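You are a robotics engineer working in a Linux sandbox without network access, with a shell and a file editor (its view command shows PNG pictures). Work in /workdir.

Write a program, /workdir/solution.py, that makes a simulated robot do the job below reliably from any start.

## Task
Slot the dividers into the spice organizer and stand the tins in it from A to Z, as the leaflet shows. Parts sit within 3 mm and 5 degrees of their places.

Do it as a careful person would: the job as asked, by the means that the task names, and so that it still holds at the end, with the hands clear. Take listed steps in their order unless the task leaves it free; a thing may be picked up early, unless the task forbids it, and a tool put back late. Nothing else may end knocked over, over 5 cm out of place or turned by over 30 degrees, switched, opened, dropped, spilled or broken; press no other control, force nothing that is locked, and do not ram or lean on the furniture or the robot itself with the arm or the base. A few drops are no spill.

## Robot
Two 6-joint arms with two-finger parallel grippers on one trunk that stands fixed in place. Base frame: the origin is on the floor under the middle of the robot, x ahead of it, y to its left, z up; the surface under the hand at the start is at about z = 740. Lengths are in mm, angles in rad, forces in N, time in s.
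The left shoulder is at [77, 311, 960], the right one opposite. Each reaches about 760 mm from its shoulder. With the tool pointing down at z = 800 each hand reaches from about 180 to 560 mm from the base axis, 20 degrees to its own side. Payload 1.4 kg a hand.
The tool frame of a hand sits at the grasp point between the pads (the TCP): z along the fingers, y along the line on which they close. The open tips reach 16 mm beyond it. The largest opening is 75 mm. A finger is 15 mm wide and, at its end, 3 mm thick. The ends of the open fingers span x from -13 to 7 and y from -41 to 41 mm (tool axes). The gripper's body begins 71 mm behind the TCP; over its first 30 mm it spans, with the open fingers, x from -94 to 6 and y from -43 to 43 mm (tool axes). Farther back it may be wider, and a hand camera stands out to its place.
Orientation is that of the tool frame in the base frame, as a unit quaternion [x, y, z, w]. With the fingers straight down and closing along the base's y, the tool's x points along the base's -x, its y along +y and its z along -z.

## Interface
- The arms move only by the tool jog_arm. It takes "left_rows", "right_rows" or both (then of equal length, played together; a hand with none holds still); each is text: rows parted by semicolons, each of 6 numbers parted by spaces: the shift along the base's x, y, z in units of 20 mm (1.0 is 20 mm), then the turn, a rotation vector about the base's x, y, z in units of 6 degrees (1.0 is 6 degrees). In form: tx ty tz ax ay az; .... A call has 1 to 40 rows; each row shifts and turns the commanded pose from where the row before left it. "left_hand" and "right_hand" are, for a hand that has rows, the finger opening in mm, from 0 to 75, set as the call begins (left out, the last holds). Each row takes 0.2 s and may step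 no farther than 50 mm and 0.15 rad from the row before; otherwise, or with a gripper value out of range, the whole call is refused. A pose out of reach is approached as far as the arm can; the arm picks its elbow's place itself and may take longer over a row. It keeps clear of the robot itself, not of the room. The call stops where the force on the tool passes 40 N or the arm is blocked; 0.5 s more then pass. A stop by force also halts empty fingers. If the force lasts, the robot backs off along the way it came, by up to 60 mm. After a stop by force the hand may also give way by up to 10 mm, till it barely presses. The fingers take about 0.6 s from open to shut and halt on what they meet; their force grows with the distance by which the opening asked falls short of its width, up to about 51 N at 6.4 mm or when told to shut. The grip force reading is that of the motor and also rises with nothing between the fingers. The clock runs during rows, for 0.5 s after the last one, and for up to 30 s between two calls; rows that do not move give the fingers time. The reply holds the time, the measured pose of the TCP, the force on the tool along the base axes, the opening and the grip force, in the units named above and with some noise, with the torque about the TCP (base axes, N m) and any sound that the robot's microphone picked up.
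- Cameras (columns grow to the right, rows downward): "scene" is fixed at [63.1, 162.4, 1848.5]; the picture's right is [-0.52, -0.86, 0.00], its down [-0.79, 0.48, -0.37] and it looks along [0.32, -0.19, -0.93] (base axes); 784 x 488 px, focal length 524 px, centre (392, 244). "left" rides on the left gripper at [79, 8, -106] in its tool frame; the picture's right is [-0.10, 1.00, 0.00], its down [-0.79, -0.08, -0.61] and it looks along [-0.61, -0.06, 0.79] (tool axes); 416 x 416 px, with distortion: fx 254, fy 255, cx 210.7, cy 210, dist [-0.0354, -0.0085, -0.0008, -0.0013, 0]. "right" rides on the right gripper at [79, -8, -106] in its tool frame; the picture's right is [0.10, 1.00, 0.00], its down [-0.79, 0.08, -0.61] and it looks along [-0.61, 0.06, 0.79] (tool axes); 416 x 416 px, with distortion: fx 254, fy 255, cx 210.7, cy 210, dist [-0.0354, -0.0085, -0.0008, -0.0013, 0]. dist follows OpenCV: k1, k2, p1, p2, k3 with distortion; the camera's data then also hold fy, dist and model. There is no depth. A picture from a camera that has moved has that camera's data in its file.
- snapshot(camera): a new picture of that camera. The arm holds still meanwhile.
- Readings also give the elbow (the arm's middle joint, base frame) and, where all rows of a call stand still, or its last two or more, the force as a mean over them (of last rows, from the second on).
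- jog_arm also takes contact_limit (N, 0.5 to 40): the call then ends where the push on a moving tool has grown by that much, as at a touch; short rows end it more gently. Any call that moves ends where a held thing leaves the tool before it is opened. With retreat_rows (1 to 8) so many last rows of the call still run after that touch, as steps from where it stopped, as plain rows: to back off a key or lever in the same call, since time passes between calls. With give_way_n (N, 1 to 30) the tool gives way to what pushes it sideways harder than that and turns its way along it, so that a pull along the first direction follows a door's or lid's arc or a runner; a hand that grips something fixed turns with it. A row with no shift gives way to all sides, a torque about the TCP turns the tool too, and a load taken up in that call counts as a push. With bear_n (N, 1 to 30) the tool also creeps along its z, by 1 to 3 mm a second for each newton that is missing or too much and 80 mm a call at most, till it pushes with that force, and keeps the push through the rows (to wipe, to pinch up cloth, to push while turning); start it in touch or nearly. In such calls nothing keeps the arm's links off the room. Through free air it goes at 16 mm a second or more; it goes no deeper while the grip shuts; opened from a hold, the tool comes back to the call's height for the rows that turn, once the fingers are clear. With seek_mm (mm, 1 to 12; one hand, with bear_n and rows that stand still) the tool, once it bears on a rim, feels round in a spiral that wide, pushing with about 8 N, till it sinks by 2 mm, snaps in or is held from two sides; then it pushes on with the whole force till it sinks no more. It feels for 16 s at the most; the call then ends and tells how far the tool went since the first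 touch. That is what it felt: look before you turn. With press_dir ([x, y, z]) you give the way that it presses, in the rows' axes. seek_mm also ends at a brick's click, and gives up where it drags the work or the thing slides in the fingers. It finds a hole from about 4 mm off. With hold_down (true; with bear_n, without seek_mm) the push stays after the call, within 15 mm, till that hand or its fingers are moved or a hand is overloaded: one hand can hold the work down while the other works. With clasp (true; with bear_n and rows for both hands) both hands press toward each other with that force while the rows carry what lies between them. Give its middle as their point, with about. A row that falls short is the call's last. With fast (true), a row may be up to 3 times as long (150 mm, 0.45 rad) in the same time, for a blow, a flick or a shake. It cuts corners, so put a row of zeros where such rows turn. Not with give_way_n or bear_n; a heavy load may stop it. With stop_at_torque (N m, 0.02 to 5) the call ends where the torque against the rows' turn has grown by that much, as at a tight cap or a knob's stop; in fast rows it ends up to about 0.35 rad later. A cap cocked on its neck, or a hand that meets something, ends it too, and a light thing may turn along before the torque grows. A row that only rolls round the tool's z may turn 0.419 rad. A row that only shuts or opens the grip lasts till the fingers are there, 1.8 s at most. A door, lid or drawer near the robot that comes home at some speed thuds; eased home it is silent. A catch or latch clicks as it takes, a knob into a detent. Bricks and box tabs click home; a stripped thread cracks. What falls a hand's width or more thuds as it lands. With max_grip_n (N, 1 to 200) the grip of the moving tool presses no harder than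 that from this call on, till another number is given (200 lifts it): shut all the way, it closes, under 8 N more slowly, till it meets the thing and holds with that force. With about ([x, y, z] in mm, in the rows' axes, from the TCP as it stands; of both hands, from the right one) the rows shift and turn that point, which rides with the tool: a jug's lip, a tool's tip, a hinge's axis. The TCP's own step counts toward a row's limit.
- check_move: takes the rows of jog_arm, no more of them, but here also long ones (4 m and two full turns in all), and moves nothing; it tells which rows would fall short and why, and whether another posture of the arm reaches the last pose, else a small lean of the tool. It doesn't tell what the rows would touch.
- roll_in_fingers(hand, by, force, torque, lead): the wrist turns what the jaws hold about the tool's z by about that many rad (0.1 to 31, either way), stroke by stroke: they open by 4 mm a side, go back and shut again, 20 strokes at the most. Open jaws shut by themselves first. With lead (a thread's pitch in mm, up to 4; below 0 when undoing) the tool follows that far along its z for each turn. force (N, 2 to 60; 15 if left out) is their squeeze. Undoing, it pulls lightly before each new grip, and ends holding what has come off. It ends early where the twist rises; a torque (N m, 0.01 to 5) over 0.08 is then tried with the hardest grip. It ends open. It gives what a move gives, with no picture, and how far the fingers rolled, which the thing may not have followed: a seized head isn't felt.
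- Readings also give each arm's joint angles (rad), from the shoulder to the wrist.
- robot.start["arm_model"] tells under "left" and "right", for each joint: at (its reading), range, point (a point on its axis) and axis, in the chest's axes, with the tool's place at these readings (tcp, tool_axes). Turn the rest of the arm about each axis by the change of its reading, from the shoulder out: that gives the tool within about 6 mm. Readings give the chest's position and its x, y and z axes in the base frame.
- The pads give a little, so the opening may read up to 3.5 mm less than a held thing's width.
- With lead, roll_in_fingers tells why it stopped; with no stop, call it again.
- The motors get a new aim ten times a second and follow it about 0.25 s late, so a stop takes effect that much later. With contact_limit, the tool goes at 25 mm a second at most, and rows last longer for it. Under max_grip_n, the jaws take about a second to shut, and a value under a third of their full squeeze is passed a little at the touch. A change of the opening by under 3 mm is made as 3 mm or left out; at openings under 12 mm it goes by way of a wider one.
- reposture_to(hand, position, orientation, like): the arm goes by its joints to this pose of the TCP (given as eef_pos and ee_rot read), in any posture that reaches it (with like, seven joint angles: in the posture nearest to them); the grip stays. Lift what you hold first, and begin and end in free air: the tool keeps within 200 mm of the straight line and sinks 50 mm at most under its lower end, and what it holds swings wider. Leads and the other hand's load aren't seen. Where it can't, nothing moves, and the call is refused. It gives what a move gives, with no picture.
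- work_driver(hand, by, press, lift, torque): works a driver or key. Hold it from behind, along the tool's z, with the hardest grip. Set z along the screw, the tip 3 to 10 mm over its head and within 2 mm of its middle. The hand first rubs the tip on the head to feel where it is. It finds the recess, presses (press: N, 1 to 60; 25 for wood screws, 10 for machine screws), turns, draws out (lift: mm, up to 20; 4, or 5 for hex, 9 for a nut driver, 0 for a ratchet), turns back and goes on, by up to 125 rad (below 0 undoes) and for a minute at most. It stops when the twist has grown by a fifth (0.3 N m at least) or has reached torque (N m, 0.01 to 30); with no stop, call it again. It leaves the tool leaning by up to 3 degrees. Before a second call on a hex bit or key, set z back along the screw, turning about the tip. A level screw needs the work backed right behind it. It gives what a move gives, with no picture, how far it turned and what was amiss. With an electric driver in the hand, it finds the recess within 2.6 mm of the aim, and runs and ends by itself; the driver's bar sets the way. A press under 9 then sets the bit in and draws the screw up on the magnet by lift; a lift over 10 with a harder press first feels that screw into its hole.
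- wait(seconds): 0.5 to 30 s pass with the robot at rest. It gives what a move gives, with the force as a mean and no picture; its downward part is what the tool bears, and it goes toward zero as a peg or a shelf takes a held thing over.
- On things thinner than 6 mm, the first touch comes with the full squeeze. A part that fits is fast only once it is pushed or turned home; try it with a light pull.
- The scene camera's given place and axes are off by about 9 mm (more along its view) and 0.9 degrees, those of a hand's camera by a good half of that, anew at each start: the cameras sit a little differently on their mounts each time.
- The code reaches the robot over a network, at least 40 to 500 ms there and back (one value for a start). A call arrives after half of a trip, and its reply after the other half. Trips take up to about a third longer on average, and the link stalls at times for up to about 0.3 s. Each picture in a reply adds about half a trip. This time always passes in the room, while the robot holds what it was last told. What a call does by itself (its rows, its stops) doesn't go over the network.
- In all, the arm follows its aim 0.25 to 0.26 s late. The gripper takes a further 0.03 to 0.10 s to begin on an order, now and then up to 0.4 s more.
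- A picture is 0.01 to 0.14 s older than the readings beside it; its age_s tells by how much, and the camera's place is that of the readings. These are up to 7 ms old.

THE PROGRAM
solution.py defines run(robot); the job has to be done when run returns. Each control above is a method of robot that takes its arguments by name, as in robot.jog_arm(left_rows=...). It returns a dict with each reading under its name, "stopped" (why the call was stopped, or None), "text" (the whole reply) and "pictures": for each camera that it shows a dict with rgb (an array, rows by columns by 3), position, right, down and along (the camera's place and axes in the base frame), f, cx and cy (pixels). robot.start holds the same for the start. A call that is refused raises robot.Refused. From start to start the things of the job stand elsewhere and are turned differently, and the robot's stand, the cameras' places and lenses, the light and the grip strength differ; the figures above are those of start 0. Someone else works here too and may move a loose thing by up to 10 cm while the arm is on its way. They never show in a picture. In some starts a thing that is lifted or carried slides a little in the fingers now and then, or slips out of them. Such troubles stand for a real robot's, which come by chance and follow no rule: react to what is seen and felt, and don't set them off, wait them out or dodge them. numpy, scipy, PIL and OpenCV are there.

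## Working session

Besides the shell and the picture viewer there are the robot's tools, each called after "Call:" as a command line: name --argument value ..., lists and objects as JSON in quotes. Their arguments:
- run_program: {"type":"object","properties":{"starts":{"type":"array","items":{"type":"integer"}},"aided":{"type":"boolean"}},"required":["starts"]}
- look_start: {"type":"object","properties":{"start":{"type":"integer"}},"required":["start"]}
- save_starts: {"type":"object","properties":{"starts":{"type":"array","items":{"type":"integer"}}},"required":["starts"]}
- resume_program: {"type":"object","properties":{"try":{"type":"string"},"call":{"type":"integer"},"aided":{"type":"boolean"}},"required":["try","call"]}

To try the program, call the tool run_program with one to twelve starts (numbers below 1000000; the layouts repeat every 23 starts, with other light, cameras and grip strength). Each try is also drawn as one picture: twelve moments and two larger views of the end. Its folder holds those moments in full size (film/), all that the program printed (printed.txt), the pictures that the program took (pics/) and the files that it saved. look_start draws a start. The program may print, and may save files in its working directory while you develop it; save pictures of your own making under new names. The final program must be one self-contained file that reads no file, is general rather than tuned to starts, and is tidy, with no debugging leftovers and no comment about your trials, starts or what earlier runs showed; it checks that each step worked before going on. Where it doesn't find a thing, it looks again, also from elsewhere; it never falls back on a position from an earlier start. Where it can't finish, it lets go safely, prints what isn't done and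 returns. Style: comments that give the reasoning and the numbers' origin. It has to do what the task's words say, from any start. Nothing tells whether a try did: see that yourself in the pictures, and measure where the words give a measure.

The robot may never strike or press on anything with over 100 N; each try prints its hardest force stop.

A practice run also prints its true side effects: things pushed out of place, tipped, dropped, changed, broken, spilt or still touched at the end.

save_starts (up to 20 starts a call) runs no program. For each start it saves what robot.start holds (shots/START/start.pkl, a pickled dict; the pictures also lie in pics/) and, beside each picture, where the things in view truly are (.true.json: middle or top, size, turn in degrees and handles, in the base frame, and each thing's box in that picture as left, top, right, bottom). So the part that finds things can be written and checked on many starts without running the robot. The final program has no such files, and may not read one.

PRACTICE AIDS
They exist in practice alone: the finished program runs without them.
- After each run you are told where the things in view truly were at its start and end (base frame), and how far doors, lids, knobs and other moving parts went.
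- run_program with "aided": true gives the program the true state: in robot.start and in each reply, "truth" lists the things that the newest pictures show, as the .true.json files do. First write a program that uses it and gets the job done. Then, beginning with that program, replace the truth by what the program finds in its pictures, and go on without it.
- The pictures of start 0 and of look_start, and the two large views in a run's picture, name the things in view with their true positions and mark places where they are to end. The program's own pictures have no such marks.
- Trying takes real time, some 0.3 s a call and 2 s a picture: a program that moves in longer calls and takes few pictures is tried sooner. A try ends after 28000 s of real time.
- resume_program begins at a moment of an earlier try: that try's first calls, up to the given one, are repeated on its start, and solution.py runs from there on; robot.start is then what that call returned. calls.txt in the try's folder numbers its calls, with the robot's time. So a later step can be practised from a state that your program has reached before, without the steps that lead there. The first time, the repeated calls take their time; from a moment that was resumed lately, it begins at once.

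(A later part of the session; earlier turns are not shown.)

View /workdir/v/s.png

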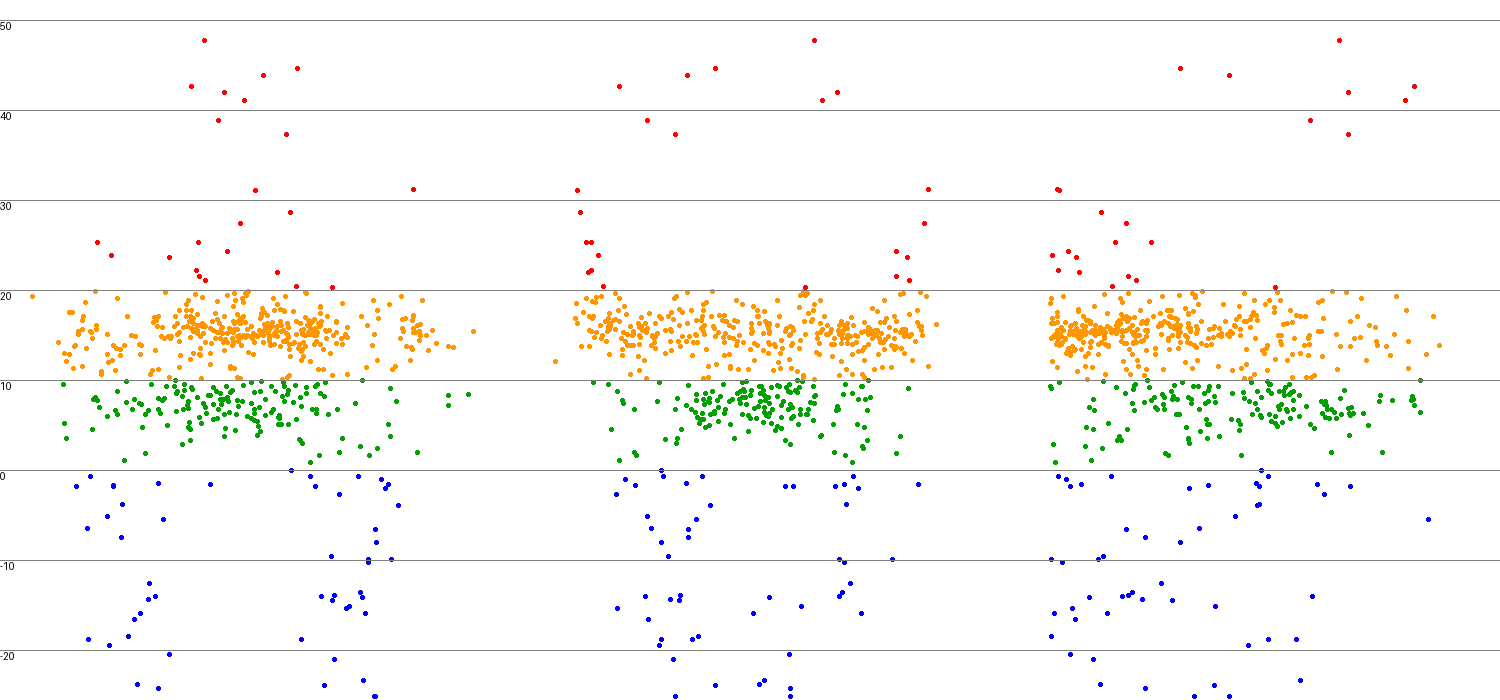

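```bash
cd /workdir && wc -l m/*.py && cat m/a_head.py m/b_geom.py m/f_plan.py
```

```text
    40 m/a_head.py
   152 m/b_geom.py
   397 m/c_vision.py
   140 m/d_calib.py
   151 m/e_find.py
    61 m/e_misc.py
   189 m/e_tins.py
   160 m/f_plan.py
   214 m/g_motion.py
   187 m/h_survey.py
   235 m/i_take.py
   165 m/j_divider.py
   233 m/k_main.py
    62 m/z_dev.py
  2386 total
"""Assemble the spice organizer: five short dividers, the long one, then twelve tins from A to Z.

The joint readings are several degrees off, so each arm first calibrates itself on the organizer.
After that every grasp and every placing is aimed from a close picture of the hand's own camera.
Lengths are in mm. Poses are 4 x 4 matrices; "world" is the robot's base frame.
"""
from contextlib import suppress
from copy import copy
from dataclasses import dataclass, field
from itertools import product

import cv2
import numpy as np
from scipy.ndimage import gaussian_filter1d, maximum_filter
from scipy.optimize import linear_sum_assignment
from scipy.spatial.transform import Rotation

DEG = np.pi / 180

# ---------------------------------------------------------------- the kit, as measured in pictures

TABLE_Z = 740.0                  # from the task; the calibration refines it
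TRAY_FLOOR = 4.0                 # things on a tray stand this much higher

# The organizer's frame lies on the table: x along its length, the name plate on the -y wall.
BOX_HALF = np.array([171.8, 61.8])
BOX_RIM, BOX_FLOOR, BOX_FEET = 49.0, 8.8, 1.9
BOX_WALL, GROOVE_DEPTH, GROOVE_HALF = 5.0, 4.3, 2.8
SLOT_DEPTH = BOX_RIM - BOX_FLOOR
CELL = 55.0                      # spacing of the grooves and of the cells
GROOVES = CELL * np.arange(-2, 3)

# A divider's frame lies at the middle of its lower edge, x along it.
SHORT_HALF, LONG_HALF, DIVIDER_HEIGHT, DIVIDER_HALF = 56.5, 166.5, 40.0, 2.5
NOTCH_HALF = 3.2

# A tin's frame lies at the middle of its foot.
TIN_RADIUS, TIN_HEIGHT = 20.0, 70.0

CRUISE_Z = TABLE_Z + BOX_FLOOR + TIN_HEIGHT + 20     # whatever travels stays above this height


# ---------------------------------------------------------------- poses and the arm's kinematics

def pose(x=0.0, y=0.0, z=0.0):
    """A pure shift; arrays give a stack of poses."""
    x, y, z = np.broadcast_arrays(x, y, z)
    result = np.tile(np.eye(4), x.shape + (1, 1))
    result[..., :3, 3] = np.stack([x, y, z], -1)
    return result


def turn(axis, angle):
    """A turn about the axis "x", "y" or "z"; an array of angles gives a stack of poses."""
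    i, j = {"x": (1, 2), "y": (2, 0), "z": (0, 1)}[axis]
    result = np.tile(np.eye(4), np.shape(angle) + (1, 1))
    result[..., i, i] = result[..., j, j] = np.cos(angle)
    result[..., j, i] = np.sin(angle)
    result[..., i, j] = -np.sin(angle)
    return result


def frame(rotation, position):
    result = np.eye(4)
    result[:3, :3], result[:3, 3] = rotation, position
    return result


def inverse(a):
    return frame(a[:3, :3].T, -a[:3, :3].T @ a[:3, 3])


def apply(a, points):
    """Points carried by a pose, or by each pose of a stack."""
    points = np.asarray(points, float)
    shift = a[..., :3, 3] if a.ndim == 2 else a[..., None, :3, 3]
    return points @ np.swapaxes(a[..., :3, :3], -1, -2) + shift


def from_twist(twist):
    """The pose of a twist: a shift followed by a rotation vector."""
    return frame(Rotation.from_rotvec(twist[3:]).as_matrix(), twist[:3])


def to_twist(a):
    return np.r_[a[:3, 3], Rotation.from_matrix(a[:3, :3]).as_rotvec()]


def adjoint(a):
    """The matrix that rewrites a small twist from the frame a into its parent frame."""
    result = np.zeros((6, 6))
    result[:3, :3] = result[3:, 3:] = a[:3, :3]
    result[:3, 3:] = np.cross(a[:3, 3], a[:3, :3].T).T
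    return result


def heading_of(a):
    return np.arctan2(a[1, 0], a[0, 0])


def lies(a):
    return a[2, 2] < 0.7


def levelled(a):
    """The same place and heading, standing quite upright; what lies is left as it is."""
    return a if lies(a) else pose(*a[:3, 3]) @ turn("z", heading_of(a))


def wrapped(angle, period=2 * np.pi):
    return (angle + period / 2) % period - period / 2


FINGERS_DOWN = np.diag([-1.0, 1.0, -1.0, 1.0])


def hand_pose(position, yaw, lean):
    """A tool pose whose fingers point down and lean towards yaw; the camera trails behind."""
    return pose(*np.moveaxis(np.asarray(position, float), -1, 0)) @ turn("z", yaw) @ turn("y", -lean) @ FINGERS_DOWN


def yaw_of(tool):
    return np.arctan2(-tool[0, 1], tool[1, 1])


def lean_of(tool):
    return np.arccos(np.clip(-tool[2, 2], -1, 1))


# Link lengths and joint ranges as robot.start["arm_model"] gives them, with the joints counted from
# an upright upper arm, a level forearm and fingers straight down.
SIDE = {"left": 1, "right": -1}
SHOULDER_OFFSET, UPPER_ARM, FOREARM, WRIST = 20.0, 264.0, (245.0, 60.0), 74.0
WRIST_TO_TOOL = pose(-44.0, 0.0, -166.3) @ FINGERS_DOWN
STRAIGHT_ELBOW = -np.arctan2(*FOREARM)
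JOINT_AXES = "zyyyxz"
JOINT_LOW = np.array([-2.5, -1.536, -1.25, -3.107, -1.535, -2.059])     # the elbow stays a little bent
JOINT_HIGH = np.array([2.5, 2.059, 1.483, -0.035, 1.535, 2.059])


def shoulder(hand):
    return np.array([60.0, 300.0 * SIDE[hand], 960.0])


def joint_frames(hand, joints):
    """The frame of each of the six joints."""
    links = (shoulder(hand), (SHOULDER_OFFSET, 0, 0), (0, 0, UPPER_ARM), (FOREARM[0], 0, FOREARM[1]),
             (0, 0, -WRIST), (0, 0, 0))
    frames, current = [], np.eye(4)
    for link, axis, angle in zip(links, JOINT_AXES, np.moveaxis(joints, -1, 0)):
        current = current @ pose(*link) @ turn(axis, angle)
        frames.append(current)
    return frames


def forward(hand, joints):
    return joint_frames(hand, joints)[-1] @ WRIST_TO_TOOL


def joints_for(hand, tool):
    """Joint angles for a tool pose or a stack of them; where it is too far, the arm points at it."""
    wrist = tool @ inverse(WRIST_TO_TOOL)
    x, y, z = np.moveaxis(wrist[..., :3, 3] - shoulder(hand), -1, 0)
    swing = np.arctan2(y, x)
    rest = turn("z", -swing) @ wrist
    pitch = np.arctan2(rest[..., 0, 2], rest[..., 2, 2])
    out = np.hypot(x, y) + WRIST * np.sin(pitch) - SHOULDER_OFFSET
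    up = z + WRIST * np.cos(pitch)
    forearm = np.hypot(*FOREARM)
    cosine = (out ** 2 + up ** 2 - UPPER_ARM ** 2 - forearm ** 2) / (2 * UPPER_ARM * forearm)
    bend = np.arccos(np.clip(cosine, -1, 1))
    lift = np.arctan2(out, up) - np.arctan2(forearm * np.sin(bend), UPPER_ARM + forearm * np.cos(bend))
    elbow = bend + STRAIGHT_ELBOW
    return np.stack([swing, lift, elbow, pitch - lift - elbow, -np.arcsin(np.clip(rest[..., 1, 2], -1, 1)),
                     np.arctan2(rest[..., 1, 0], rest[..., 1, 1])], -1)


def joint_room(joints):
    """How far (rad) the joint nearest to its limit is from it; negative if out of range."""
    return np.minimum(joints - JOINT_LOW, JOINT_HIGH - joints).min(-1)


def gravity_torques(frames):
    """The weight's torque (N m) on each joint, from rough masses (kg) and centres of the links."""
    links = ((1, 1.2, (0, 0, 132)), (2, 1.0, (120, 0, 55)), (3, 0.45, (0, 0, -55)), (4, 0.35, (0, 0, -10)),
             (5, 0.7, (-5, 0, -80)))
    torques = np.zeros(6)
    for joint, (at, axis) in enumerate(zip(frames, JOINT_AXES)):
        arm = sum(mass * (apply(frames[link], centre) - at[:3, 3]) for link, mass, centre in links if link >= joint)
        direction = at[:3, "xyz".index(axis)]
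        torques[joint] = 9.81e-3 * (arm[0] * direction[1] - arm[1] * direction[0])
    return torques


# ---------------------------------------------------------------- what stands where, and room for the hand

@dataclass(eq=False)
class Part:
    name: str
    shape: object
    pose: np.ndarray = None      # where it was last seen or put
    lost: bool = True            # whether it has to be looked for
    home: np.ndarray = None      # its place in the organizer's frame, once it sits there
    done: bool = False           # whether it was seen to sit there as it should
    inspected: bool = False      # whether its place there was last measured from several sides
    tried: list = field(default_factory=list)        # the tool poses in which it was to be taken or placed


@dataclass
class Solid:
    """An upright block with rounded corners; the pose is that of the middle of its foot."""
    pose: np.ndarray
    half: np.ndarray
    height: float
    rounding: float = 0.0

    def distance(self, points):
        local = apply(inverse(self.pose), points)
        x, y = np.moveaxis(np.abs(local[..., :2]) - self.half + self.rounding, -1, 0)
        aside = np.hypot(np.maximum(x, 0), np.maximum(y, 0)) + np.minimum(np.maximum(x, y), 0) - self.rounding
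        above = local[..., 2] - self.height
        return np.hypot(np.maximum(aside, 0), np.maximum(above, 0)) + np.minimum(np.maximum(aside, above), 0)


# The deck on which the arms stand and both shoulders, as far as check_move keeps a hand away from them.
ROBOT = [Solid(pose(z=TABLE_Z), np.array([150.0, 430.0]), 107.0),
         *(Solid(pose(*shoulder(hand)[:2], TABLE_Z), np.full(2, 84.0), 290.0, 84.0) for hand in SIDE)]


@dataclass
class Bench:
    """All that is known to stand on the table."""
    box: np.ndarray = None
    leaflet: np.ndarray = None
    parts: list = field(default_factory=list)
    bare: tuple = None           # what plain_table found

    def move_box(self, place):
        self.box = pose(*place[:2, 3], TABLE_Z) @ turn("z", heading_of(place))
        for part in self.parts:
            if part.home is not None:
                part.pose = self.box @ part.home

    def solids(self, but=()):
        solids = [Solid(part.pose, part.shape.half, part.shape.height, part.shape.rounding)
                  for part in self.parts if part not in but and part.pose is not None]
        if self.box is not None:
            wall = (BOX_WALL + GROOVE_DEPTH) / 2
            for axis, side in product(np.eye(2), (1, -1)):
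                solids.append(Solid(self.box @ pose(*side * axis * (BOX_HALF - wall)), np.where(axis, wall, BOX_HALF), BOX_RIM))
        if self.leaflet is not None:         # with its stand behind it, and 8 mm to spare all round
            solids.append(Solid(self.leaflet @ LeafletShape.LEAN @ pose(30), np.array([38, LeafletShape.HALF + 8]),
                                LeafletShape.HEIGHT + 8))
        return solids + ROBOT


def hand_spheres(opening):
    """Spheres (x, y, z, radius) in the tool frame that outline fingers, body and camera, as the other hand sees them."""
    spheres = [(85, 8, -116, 14), (85, -8, -116, 14), (50, 0, -116, 12), (-44, 0, -140, 40), (-44, 0, -220, 45)]
    spheres += [(x, y, -85, 16) for x in (-80, -44, -8) for y in (-35, 0, 35)]
    for z in np.arange(16, -57, -6):
        front = np.interp(-z, -FINGER_INNER[:, 2], FINGER_INNER[:, 0]) - max(0, -40 - z)
        thickness = np.interp(-z, -FINGER_OUTER[:3, 2], FINGER_OUTER[:3, 1])
        spheres += [(x, side * (opening / 2 + out), z, 0)
                    for x in np.linspace(front, 5.5, 4) for out in (0, thickness) for side in (1, -1)]
    return np.array(spheres, float)


def clearance(tools, spheres, solids, foot=np.inf):
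    """For each pose of a stack, the smallest gap between the spheres and the solids or a tray's rim.

    Far out the table may appear lower than it is; the foot of a thing that stands there tells by how much.
    """
    centres = apply(tools, spheres[:, :3])
    gaps = centres[..., 2] - min(TABLE_Z + TRAY_FLOOR, foot + 2)
    low, high = centres.reshape(-1, 3).min(0) - 80, centres.reshape(-1, 3).max(0) + 80
    for solid in solids:
        if np.linalg.norm(solid.pose[:2, 3] - np.clip(solid.pose[:3, 3], low, high)[:2]) < np.linalg.norm(solid.half):
            gaps = np.minimum(gaps, solid.distance(centres))
    return (gaps - spheres[:, 3]).min(-1)


LINK_RADIUS = 50.0
WRIST_MOTOR = 45.0               # the links go on by this much beyond the wrist
ARM_MARGIN = 15.0                # the robot keeps its arms apart by their readings, which are some way off


def links_of(hand, tool):
    """An endlessly tall block round the arm's links: they lie in the upright plane through shoulder and wrist."""
    span = (tool @ inverse(WRIST_TO_TOOL))[:2, 3] - shoulder(hand)[:2]
    length, radius = np.linalg.norm(span) + WRIST_MOTOR, LINK_RADIUS + ARM_MARGIN
    middle = pose(*shoulder(hand)[:2], TABLE_Z) @ turn("z", np.arctan2(span[1], span[0])) @ pose(length / 2)
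    return Solid(middle, np.array([length / 2 + radius, radius]), np.inf, radius)


def arm_clearance(hand, tools, spheres, solids):
    """The same as clearance, and also between the arm's links and whatever is endlessly tall."""
    wrists = (tools @ inverse(WRIST_TO_TOOL))[..., None, :3, 3]
    inward = (shoulder(hand) - wrists) / np.linalg.norm(shoulder(hand) - wrists, axis=-1, keepdims=True)
    links = wrists + np.arange(-WRIST_MOTOR, 250, 40)[:, None] * inward
    gaps = [solid.distance(links).min(-1) - LINK_RADIUS for solid in solids if solid.height == np.inf]
    return np.min([clearance(tools, spheres, solids), *gaps], 0)


def posture_cost(arm, tools):
    """Low where the joints are far from their limits and the wrist is straight; endless out of reach.

    Near full stretch a little friction in the elbow reads as a great force, which stops the arm.
    """
    joints = arm.joints_for(tools)
    room, bend = joint_room(joints), joints[..., 2] - STRAIGHT_ELBOW
    cost = (3 * np.exp(-np.maximum(room, 0) / 0.12) + 6 * np.exp(-(bend / 0.4) ** 2)
            + 0.3 * joints[..., 4] ** 2 + 0.15 * joints[..., 5] ** 2)
    return np.where(room > 0.04, cost, np.inf)


def grip_costs(arm, place, yaws, grips, opening, solids, moves=(), tried=()):
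    """For each grip on a thing at this place, the cost of the best of the yaws, and the place turned by that yaw.

    The arm has to reach the thing there, at cruising height, and after each of the moves in the thing's frame.
    All things stand on the table and the hand comes from above, so its lowest pose is the tightest.
    """
    places = place @ turn("z", yaws)
    tools = places[:, None] @ grips
    stops = [tools, pose(z=CRUISE_Z - TABLE_Z) @ tools] + [places[:, None] @ move @ grips for move in moves]
    costs = np.max([posture_cost(arm, stop) for stop in stops], 0)
    for tool in tried:           # what has to be done again is better done some 25 degrees or 30 mm differently
        costs += 5 * np.exp(-(((tools - tool) * [1.6, 1.6, 1.6, 1 / 30]) ** 2).sum((-1, -2)))
    fine = np.isfinite(costs)
    if fine.any():
        gaps = clearance(tools[fine], hand_spheres(opening), solids, place[2, 3])
        costs[fine] += np.where(gaps > 1, 5 * np.exp(-np.maximum(gaps, 0) / 5), np.inf)
    return costs.min(0), places[costs.argmin(0)]


SIGHT = np.array([-np.sin(20 * DEG), 0, np.cos(20 * DEG)])      # the middle of the view that the gripper leaves free


def viewpoint(arm, point, distance, yaw, lean, solids, margin=20):
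    """The free tool pose nearest to the one that shows the point from this distance, yaw and lean."""
    further, turned, leans = np.meshgrid(np.arange(0, 161, 20), np.arange(-90, 91, 10) * DEG, np.arange(0, 61, 7.5) * DEG)
    hands = hand_pose(np.zeros(3), yaw + turned, leans)
    aimed = arm.mount[:3, 3] + (distance + further)[..., None] * SIGHT
    tools = pose(*np.moveaxis(point - (hands[..., :3, :3] @ aimed[..., None])[..., 0], -1, 0)) @ hands
    costs = posture_cost(arm, tools) + (further / 50) ** 2 + (turned / (20 * DEG)) ** 2 + ((leans - lean) / (20 * DEG)) ** 2
    for best in np.argsort(costs, axis=None)[:np.isfinite(costs).sum()]:
        tool = tools.reshape(-1, 4, 4)[best]
        spheres = hand_spheres(75)
        lowest = (apply(tool, spheres[:, :3])[:, 2] - spheres[:, 3]).min()
        if lowest > CRUISE_Z and arm_clearance(arm.hand, tool, spheres, solids) > margin:
            return tool
    return None
```

```bash
cd /workdir && cat m/g_motion.py m/h_survey.py
```

```text
# ---------------------------------------------------------------- moving an arm

class Trouble(Exception):
    """A step did not go as planned; the caller looks again and decides what to do."""


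class Missing(Trouble):
    """A search of the whole table has not found a part."""


class BoxMoved(Trouble):
    """The organizer is not where it was."""


def between(start, end, shift_step, turn_step=4 * DEG):
    """Poses on the straight way from start (left out) to end."""
    shift, rotation = end[:3, 3] - start[:3, 3], to_twist(inverse(start) @ end)[3:]
    count = int(max(1, np.ceil(np.linalg.norm(shift) / shift_step), np.ceil(np.linalg.norm(rotation) / turn_step)))
    return [pose(*shift * k) @ start @ from_twist(np.r_[0, 0, 0, rotation * k]) for k in np.linspace(0, 1, count + 1)[1:]]


class Arm(Calibration):
    """One arm. All poses are true ones; the calibration turns them into what the motors are told."""

    def __init__(self, robot, hand, bench):
        super().__init__(hand)
        self.robot, self.bench, self.reply = robot, bench, robot.start
        self.command = self.reading          # rows count from the last command, not from the reading
        self.part, self.held = None, None    # what the hand holds, and its pose in the tool frame
        self.other = None                    # the other arm

    @property
    def reading(self):
        return frame(Rotation.from_quat(self.reply[self.hand + "_ee_rot"]).as_matrix(), self.reply[self.hand + "_eef_pos"])

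    @property
    def tool(self):
        """Where the tool has got to."""
        return self.tool_at(joints_for(self.hand, self.reading))

    @property
    def aim(self):
        """Where the tool was last told to be."""
        return self.tool_at(joints_for(self.hand, self.command))

    @property
    def opening(self):
        return self.reply[self.hand + "_gripper_width"]

    @property
    def force(self):
        return np.array(self.reply[self.hand + "_force"])

    def look(self):
        """A new picture, in which what the hand holds is left out."""
        picture = Picture(self, self.robot.snapshot(camera=self.hand)["pictures"][self.hand], self.opening)
        if self.part is not None:
            picture.cover_part(self.part.shape, picture.tool @ self.held)
        return picture

    def play(self, path, rest=2, opening=None, touching=False, **options):
        """Go through a list of joint readings, then rest for some rows. Tells why it stopped early, if it did.

        In free air the next move counts from where the tool came to rest. While it is touching something
        it counts from the command, so that the soft joints keep up their push.
        """
        commands = [self.command] + [forward(self.hand, joints) for joints in path]
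        commands += commands[-1:] * rest
        if opening is not None:
            options[self.hand + "_hand"] = float(opening)
        for first in range(0, len(commands) - 1, 40):
            part = commands[first:first + 41]
            rows = [np.r_[(b[:3, 3] - a[:3, 3]) / 20, to_twist(b @ inverse(a))[3:] / (6 * DEG)]
                    for a, b in zip(part, part[1:])]
            text = "; ".join(" ".join(f"{value:.5f}" for value in row) for row in rows)
            self.reply = self.robot.jog_arm(**{self.hand + "_rows": text}, **options)
            stopped = self.reply["stopped"] or ("out of reach" in self.reply["text"] and "out of reach")
            if stopped:
                break
        self.command = commands[-1] if touching and not stopped else self.reading
        if self.part is not None and ("left the tool" in (stopped or "") or self.opening < self.part.shape.half[1] / 2.5):
            part, self.part = self.part, None
            place = self.tool @ self.held
            part.pose, part.lost = pose(*place[:2, 3], TABLE_Z) @ turn("z", heading_of(place)), True
            raise Trouble(f"the {part.name} slipped out of the fingers")
        return stopped

    def reachable(self, tool):
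        """The pose itself or, if it is a little too far, the nearest one that leaves 5 mm of reach to spare."""
        inward = shoulder(self.hand) - (tool @ inverse(WRIST_TO_TOOL))[:3, 3]
        options = pose(*np.outer(inward / np.linalg.norm(inward), np.arange(0, 25, 0.5))) @ tool
        joints = self.joints_for(options)
        return options[np.argmax((joint_room(joints) > 0.03) & (joints[:, 2] > STRAIGHT_ELBOW + 0.28))]

    def line(self, stops, step):
        return [self.joints_for(self.reachable(at)) for a, b in zip(stops, stops[1:]) for at in between(a, b, step)]

    def arc(self, start, goal):
        """The way on which all joints turn evenly, so that none leaves its range; it starts and ends softly."""
        start, end = self.joints_for(start), self.joints_for(goal)
        for count in range(1, 200):
            share = np.linspace(0, 1, count + 1)[:, None]
            path = start + (end - start) * (share - np.sin(2 * np.pi * share) / (3 * np.pi))
            tools = forward(self.hand, path)
            steps = np.abs([to_twist(inverse(a) @ b) for a, b in zip(tools, tools[1:])])
            if np.linalg.norm(steps[:, :3], axis=1).max() < 40 and np.linalg.norm(steps[:, 3:], axis=1).max() < 0.14:
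                return list(path[1:])

    def slide(self, *goals, step=15.0, **options):
        """Go to each of the tool poses in a straight line."""
        return self.play(self.line([self.aim, *goals], step), **options)

    def settle(self, goal, step=8.0, tolerance=0.7):
        """Go to a pose in free air. Friction leaves the tool about 1 mm off, anew each time, so try till it is near."""
        for again in range(6):
            self.slide(goal, step=step, rest=2)
            if apart(self.tool, goal) < tolerance * (1 + again / 6):
                break

    def grip(self, opening, **options):
        return self.play([], rest=5, opening=opening, **options)

    def spheres(self):
        """The outline of the hand and of what it holds."""
        spheres = hand_spheres(self.opening)
        if self.part is not None:
            (length, width), height = self.part.shape.half, self.part.shape.height
            points = list(product(np.linspace(-length, length, int(length / 12) + 2), (-width, width), (0, height)))
            spheres = np.vstack([spheres, np.c_[apply(self.held, points), np.zeros(len(points))]])
        return spheres

    def obstacles(self):
        """What stands on the table, the other hand's load, and endlessly tall blocks round that hand and its arm."""
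        tool, spheres, load = self.other.tool, hand_spheres(self.other.opening), self.other.part
        upright = pose(*tool[:2, 3], TABLE_Z) @ turn("z", yaw_of(tool))
        centres = apply(inverse(upright) @ tool, spheres[:, :3])[:, :2]
        low, high = (centres - spheres[:, 3:]).min(0), (centres + spheres[:, 3:]).max(0)
        hand = Solid(upright @ pose(*(low + high) / 2), (high - low) / 2 + ARM_MARGIN, np.inf, 30.0)
        solids = self.bench.solids(but=(self.part, load)) + [hand, links_of(self.other.hand, tool)]
        if load is not None:
            solids.append(Solid(tool @ self.other.held, load.shape.half + ARM_MARGIN, load.shape.height + ARM_MARGIN))
        return solids

    def raised(self, tool, extra=0.0):
        """The pose above this one in which hand and load pass over all tins."""
        spheres = self.spheres()
        lowest = (apply(tool, spheres[:, :3])[:, 2] - spheres[:, 3]).min()
        return self.reachable(pose(z=max(0, CRUISE_Z + extra - lowest)) @ tool)

    def drawn_in(self, tool, radius):
        """The pose turned upright and drawn back towards the shoulder, short of the leaflet."""
        out = tool[:2, 3] - shoulder(self.hand)[:2]
        heading = np.arctan2(out[1], out[0])
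        yaw = heading + np.clip(wrapped(yaw_of(tool) - heading), -1.2, 1.2)
        place = shoulder(self.hand)[:2] + out * min(1, radius / np.linalg.norm(out))
        return self.raised(hand_pose([*place, tool[2, 3]], yaw, 0.6 * lean_of(tool)), 25)

    def route(self, goal):
        """A way up, over and down to a tool pose, and its smallest gap: the first of a few that keeps well clear."""
        start, solids, best = self.aim, self.obstacles(), ([], -np.inf)
        for extra, radius in ((0, None), (25, None), (50, None), (0, 440), (0, 360), (0, 280), (0, 220)):
            stops = [self.raised(start, extra), self.raised(goal, extra)]
            if radius:
                stops[1:1] = self.drawn_in(start, radius), self.drawn_in(goal, radius)
            if joint_room(self.joints_for(np.array(stops[1:]))).min() < 0:
                continue
            over = [joints for a, b in zip(stops, stops[1:]) for joints in self.arc(a, b)]
            gap = arm_clearance(self.hand, np.array([self.tool_at(joints) for joints in over]), self.spheres(), solids).min()
            if gap > best[1]:
                best = self.line([start, stops[0]], 20) + over + self.line([stops[-1], goal], 15), gap
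            if gap > 14:
                break
        return best

    def travel(self, goal, make_way=True, **options):
        """Go to a tool pose through free air; the other arm makes way if need be."""
        path, gap = self.route(goal)
        if gap < 14 and make_way and self.other.part is None:
            self.other.park()
            path, gap = self.route(goal)
        if gap < 2:
            raise Trouble(f"there is no free way for the {self.hand} arm")
        stopped = self.play(path, rest=3, **options)
        if stopped:
            reached = np.argmin(np.abs(path - joints_for(self.hand, self.reading)).max(1))
            self.play(self.arc(self.aim, self.tool_at(path[max(reached - 4, 0)])))       # back off the way it came
            raise Trouble(f"the {self.hand} arm was stopped on its way: {stopped}")

    def rise(self):
        """Go straight up until hand and load are above all tins."""
        self.slide(self.raised(self.aim), step=12)

    def polar(self, radius, inward, z, lean):
        """A tool pose that faces away from the shoulder; inward is its heading towards the other arm, in degrees."""
        yaw = -SIDE[self.hand] * inward * DEG
        position = shoulder(self.hand) * [1, 1, 0] + [radius * np.cos(yaw), radius * np.sin(yaw), z]
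        return hand_pose(position, yaw, lean * DEG)

    def park(self):
        """Wait at the robot's side, out of the other arm's way."""
        rest = self.polar(250, -45, 970, 0)
        if np.linalg.norm((self.tool - rest)[:3, 3]) > 30:
            self.travel(rest, make_way=False)

    def view(self, point, distance, aside, lean):
        """A picture of the point from about this distance, aside and lean (degrees); None if it is out of reach."""
        outward = np.arctan2(*(point - shoulder(self.hand))[1::-1])
        tool = viewpoint(self, point, distance, outward + aside * DEG, lean * DEG, self.bench.solids(but=[self.part]))
        if tool is None:
            return None
        self.travel(tool, opening=None if self.part else 75)
        return self.look()


# ---------------------------------------------------------------- looking over the table

# Tool poses (radius, heading inward, height, lean) that are safe before anything is known, and whose
# pictures together show an arm's half of the table.
SWEEP = ((190, -30, 1000, 0), (190, 30, 1000, 0), (330, 28, 1020, 10), (430, 22, 1020, 25),
         (430, -2, 1020, 25), (430, -26, 1020, 25), (330, -22, 1020, 10), (270, -52, 1000, 0))
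# Views of the organizer (distance, aside, lean) that bend every joint differently.
CLOSE_VIEWS = ((260, 50, 0), (230, 70, 25), (240, 0, 30), (240, -60, 20), (240, -50, 0))


def calibrate(arm):
    """Sweep over the table, then look closely at the organizer. Returns the pictures."""
    arm.forget()
    arm.other.park()
    pictures = []
    for view in SWEEP:
        arm.travel(arm.polar(*view), opening=75)
        pictures.append(arm.look())
    arm.learn_white(pictures)
    arm.learn_fingers(pictures)
    scores, guesses = zip(*[guess_box(picture.develop()) for picture in pictures])
    distant = [picture for picture, score in zip(pictures, scores) if score > 250]      # a whole organizer scores 800
    if not distant:
        raise Trouble(f"the {arm.hand} hand does not see the organizer")
    arm.box_guess = guesses[np.argmax(scores)]
    close = [arm.view(arm.box[:3, 3] + [0, 0, 40], *view) for view in CLOSE_VIEWS]
    close = [picture for picture in close if picture is not None]
    if len(close) < 4 or np.sort(arm.learn_box(close, distant))[1] < 0.3:
        raise Trouble(f"the {arm.hand} hand's pictures of the organizer do not agree")
    say('CAL', arm.hand, np.round([f.share for f in arm.box_fits.values()], 2), arm.values[:6] / DEG, round(arm.values[16], 1))
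    return pictures + close


def line_up(left, right):
    """Shift each arm's world so that both have the organizer at one place, and return that place."""
    shift, angle = (right.box - left.box)[:3, 3], wrapped(heading_of(right.box) - heading_of(left.box), np.pi)
    say('LINEUP', shift, angle / DEG)
    if np.linalg.norm(shift) > 40 or abs(angle) > 6 * DEG:       # more than the joints' offsets can explain
        raise Trouble("the organizer was moved between the two arms' looks")
    box = pose(*shift / 2) @ left.box @ turn("z", angle / 2)
    for arm in (left, right):
        arm.base = box @ turn("z", np.pi * np.round((heading_of(arm.box) - heading_of(box)) / np.pi)) @ inverse(arm.box)
    return box


def assign(parts, places, votes):
    """Give the places that were found to the parts that match them best. Votes has a row for each place.

    A part most likely stands where it stood; it takes good evidence to move one that nobody misses.
    """
    trust = [3 if part.pose is not None and apart(part.pose, place) < 16 else 1 if part.lost else 0.4
             for place in places for part in parts]
    scores = np.reshape(np.ravel(votes) * trust, (len(places), len(parts)))
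    for at, which in zip(*linear_sum_assignment(-scores)):
        if scores[at, which] > 0.1:
            if parts[which].lost or apart(parts[which].pose, places[at]) > 8: say('  SEEN', parts[which].name, places[at][:3, 3], 'vote', round(np.reshape(votes, scores.shape)[at, which], 2), 'other', np.delete(np.reshape(votes, scores.shape)[at], which).max(initial=0).round(2), '' if parts[which].pose is None else round(apart(parts[which].pose, places[at])))
            parts[which].pose, parts[which].lost = places[at], False


def notice_tins(bench, pictures):
    """Bring the places of the loose tins that these pictures show up to date."""
    tins = [part for part in bench.parts if part.shape is TIN_SHAPE]
    loose = [k for k, tin in enumerate(tins) if tin.home is None and (tin.lost or not lies(tin.pose))]
    sightings = [seen for seen in merged(pictures, [sight_tins(picture, bench.leaflet) for picture in pictures])
                 if all(tin.home is None or apart(tin.pose, seen.pose) > 25 for tin in tins)]
    assign([tins[k] for k in loose], [seen.pose for seen in sightings], [seen.votes[loose] for seen in sightings])


def notice_dividers(bench, pictures):
    """The same for the loose dividers; the long one first, since a piece of it looks like a short one."""
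    grid, wood = red_wood_map(pictures)
    wood[within(bench.box, BOX_HALF + 8, grid)] = 0
    for shape in (LONG_SHAPE, SHORT_SHAPE):
        loose = [part for part in bench.parts if part.shape is shape and part.home is None]
        found = find_dividers(pictures, grid, wood, shape, len(loose))
        assign(loose, [place for place, _ in found], [[vote] * len(loose) for _, vote in found])
        for part in loose:
            if not part.lost:
                wood[within(part.pose, shape.half + 10, grid)] = 0


def nearest_arm(arms, point):
    return min(arms, key=lambda arm: np.linalg.norm(point - shoulder(arm.hand)))


def look_around(arms, point, asides=(55, 0, -55)):
    """Pictures of a place from several sides."""
    pictures = [nearest_arm(arms, point).view(point, 290, aside, 10) for aside in asides]
    return [picture for picture in pictures if picture is not None]


def survey(arms, bench):
    """Calibrate both arms and find all things."""
    bench.box = None
    pictures = [picture for arm in arms for picture in calibrate(arm)]
    box = line_up(*arms)
    pictures = [picture.develop() for picture in pictures]
    bench.move_box(plate_side(pictures, box))
    bench.leaflet, bench.bare = find_leaflet(pictures), plain_table(pictures)
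    notice_tins(bench, pictures)
    notice_dividers(bench, pictures)
    # The short dividers stand close behind each other and hide one another from most sides.
    shorts = [part for part in bench.parts if part.shape is SHORT_SHAPE and not part.lost]
    if 0 < len(shorts) < len(GROOVES):
        middle = np.median([part.pose[:3, 3] for part in shorts], 0) + [0, 0, DIVIDER_HEIGHT / 2]
        notice_dividers(bench, pictures + look_around(arms, middle))


def notice_lying(arms, bench, tin, pictures, refuted):
    """Look for a toppled tin on the table and on the organizer, and check the likeliest places from close by."""
    spice, solids, found = list(SPICES).index(tin.name.split()[0]), bench.solids(but=[tin]), []
    for picture, level in product(pictures, (TABLE_Z + TRAY_FLOOR / 2, TABLE_Z + BOX_RIM)):
        for guess in lying_candidates(picture, level):
            middle = apply(guess, TIN_MIDDLE)
            sight_line = np.linspace(middle, picture.camera[:3, 3], 60)
            if (within(bench.box, BOX_HALF, middle) == (level > TABLE_Z + TRAY_FLOOR)
                    and min(solid.distance(sight_line).min() for solid in solids) > 0):
                found.append(sight_lying(picture, guess))
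    for seen in sorted(found, key=lambda seen: -seen.votes[spice]):
        middle = apply(seen.pose, TIN_MIDDLE)
        if seen.votes[spice] < 0.25 or any(np.linalg.norm(middle - place) < 30 for place in refuted):
            continue
        picture = nearest_arm(arms, middle).view(middle, 200, 0, 5)
        if picture is not None:
            near = sight_lying(picture, seen.pose, search=True)
            places = near.pose, near.pose @ OTHER_END_UP
            seams = [seam_at(picture, place) for place in places]
            say('  LYING', middle, seen.votes[spice].round(2), near.votes[spice].round(2), np.round(seams, 2))
            if near.votes[spice] > 0.2 and max(seams) > 2.5 * min(seams) + 0.03:
                tin.pose, tin.lost = places[np.argmax(seams)], False
                return
        refuted.append(middle)


def search(arms, bench, part):
    """Look for a part where it was last seen, then all over the table."""
    last = (bench.box if part.pose is None else part.pose)[:3, 3] * [1, 1, 0] + [0, 0, TABLE_Z + 30]
    points = np.array(list(product((310, 470, 630), range(-620, 480, 155), [TABLE_Z + 30])))
    pictures, refuted = [], []
    for point in [None] * (part.pose is not None) + sorted(points, key=lambda point: np.linalg.norm(point - last)):
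        new = look_around(arms, last) if point is None else look_around(arms, point, asides=[0])
        pictures += new
        if new and part.shape is TIN_SHAPE:
            notice_tins(bench, new)
            if part.lost:
                notice_lying(arms, bench, part, new, refuted)
        elif new:
            notice_dividers(bench, pictures)
        if not part.lost:
            return
    raise Missing(f"the {part.name} is nowhere to be seen")


def box_shape(bench, but=None):
    """The organizer with what sits in it."""
    contents = []
    for part in bench.parts:
        if part.home is not None and part is not but:
            square = pose(*part.home[:3, 3]) if part.shape is TIN_SHAPE else part.home
            corners = apply(square, corners_of((*-part.shape.half, 0), (*part.shape.half, part.shape.height)))
            contents.append((corners.min(0), corners.max(0)))
    return BoxShape(contents)


def locate_box(picture, bench, shift=3.0):
    """The organizer's pose as this picture has it, small tilts included: they make up for the arm's errors."""
    box, fit = locate(picture, bench.box, box_shape(bench), spread_of((shift, shift, 2), (0.5, 0.5, shift / 4)))
    if fit.share < 0.2 or fit.support < 30:
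        raise BoxMoved("the organizer is not where it was")
    return box


def find_box_again(arms, bench):
    """Look for the organizer after somebody has moved it. It is taken not to have been turned round."""
    arm = next((arm for arm in arms if arm.part is not None), nearest_arm(arms, bench.box[:3, 3]))
    for aside in (0, 40, -40):
        picture = arm.view(bench.box[:3, 3], 400, aside, 0)
        guess = None if picture is None else guess_box(picture)[1]
        if guess is None:
            continue
        guess = guess @ turn("z", np.pi * np.round((heading_of(bench.box) - heading_of(guess)) / np.pi))
        box, fit = locate(picture, guess, box_shape(bench), spread_of((8, 8, 2), (0.5, 0.5, 3)))
        if fit.share > 0.3:
            return bench.move_box(box)
    raise Trouble("the organizer is nowhere to be seen")
```

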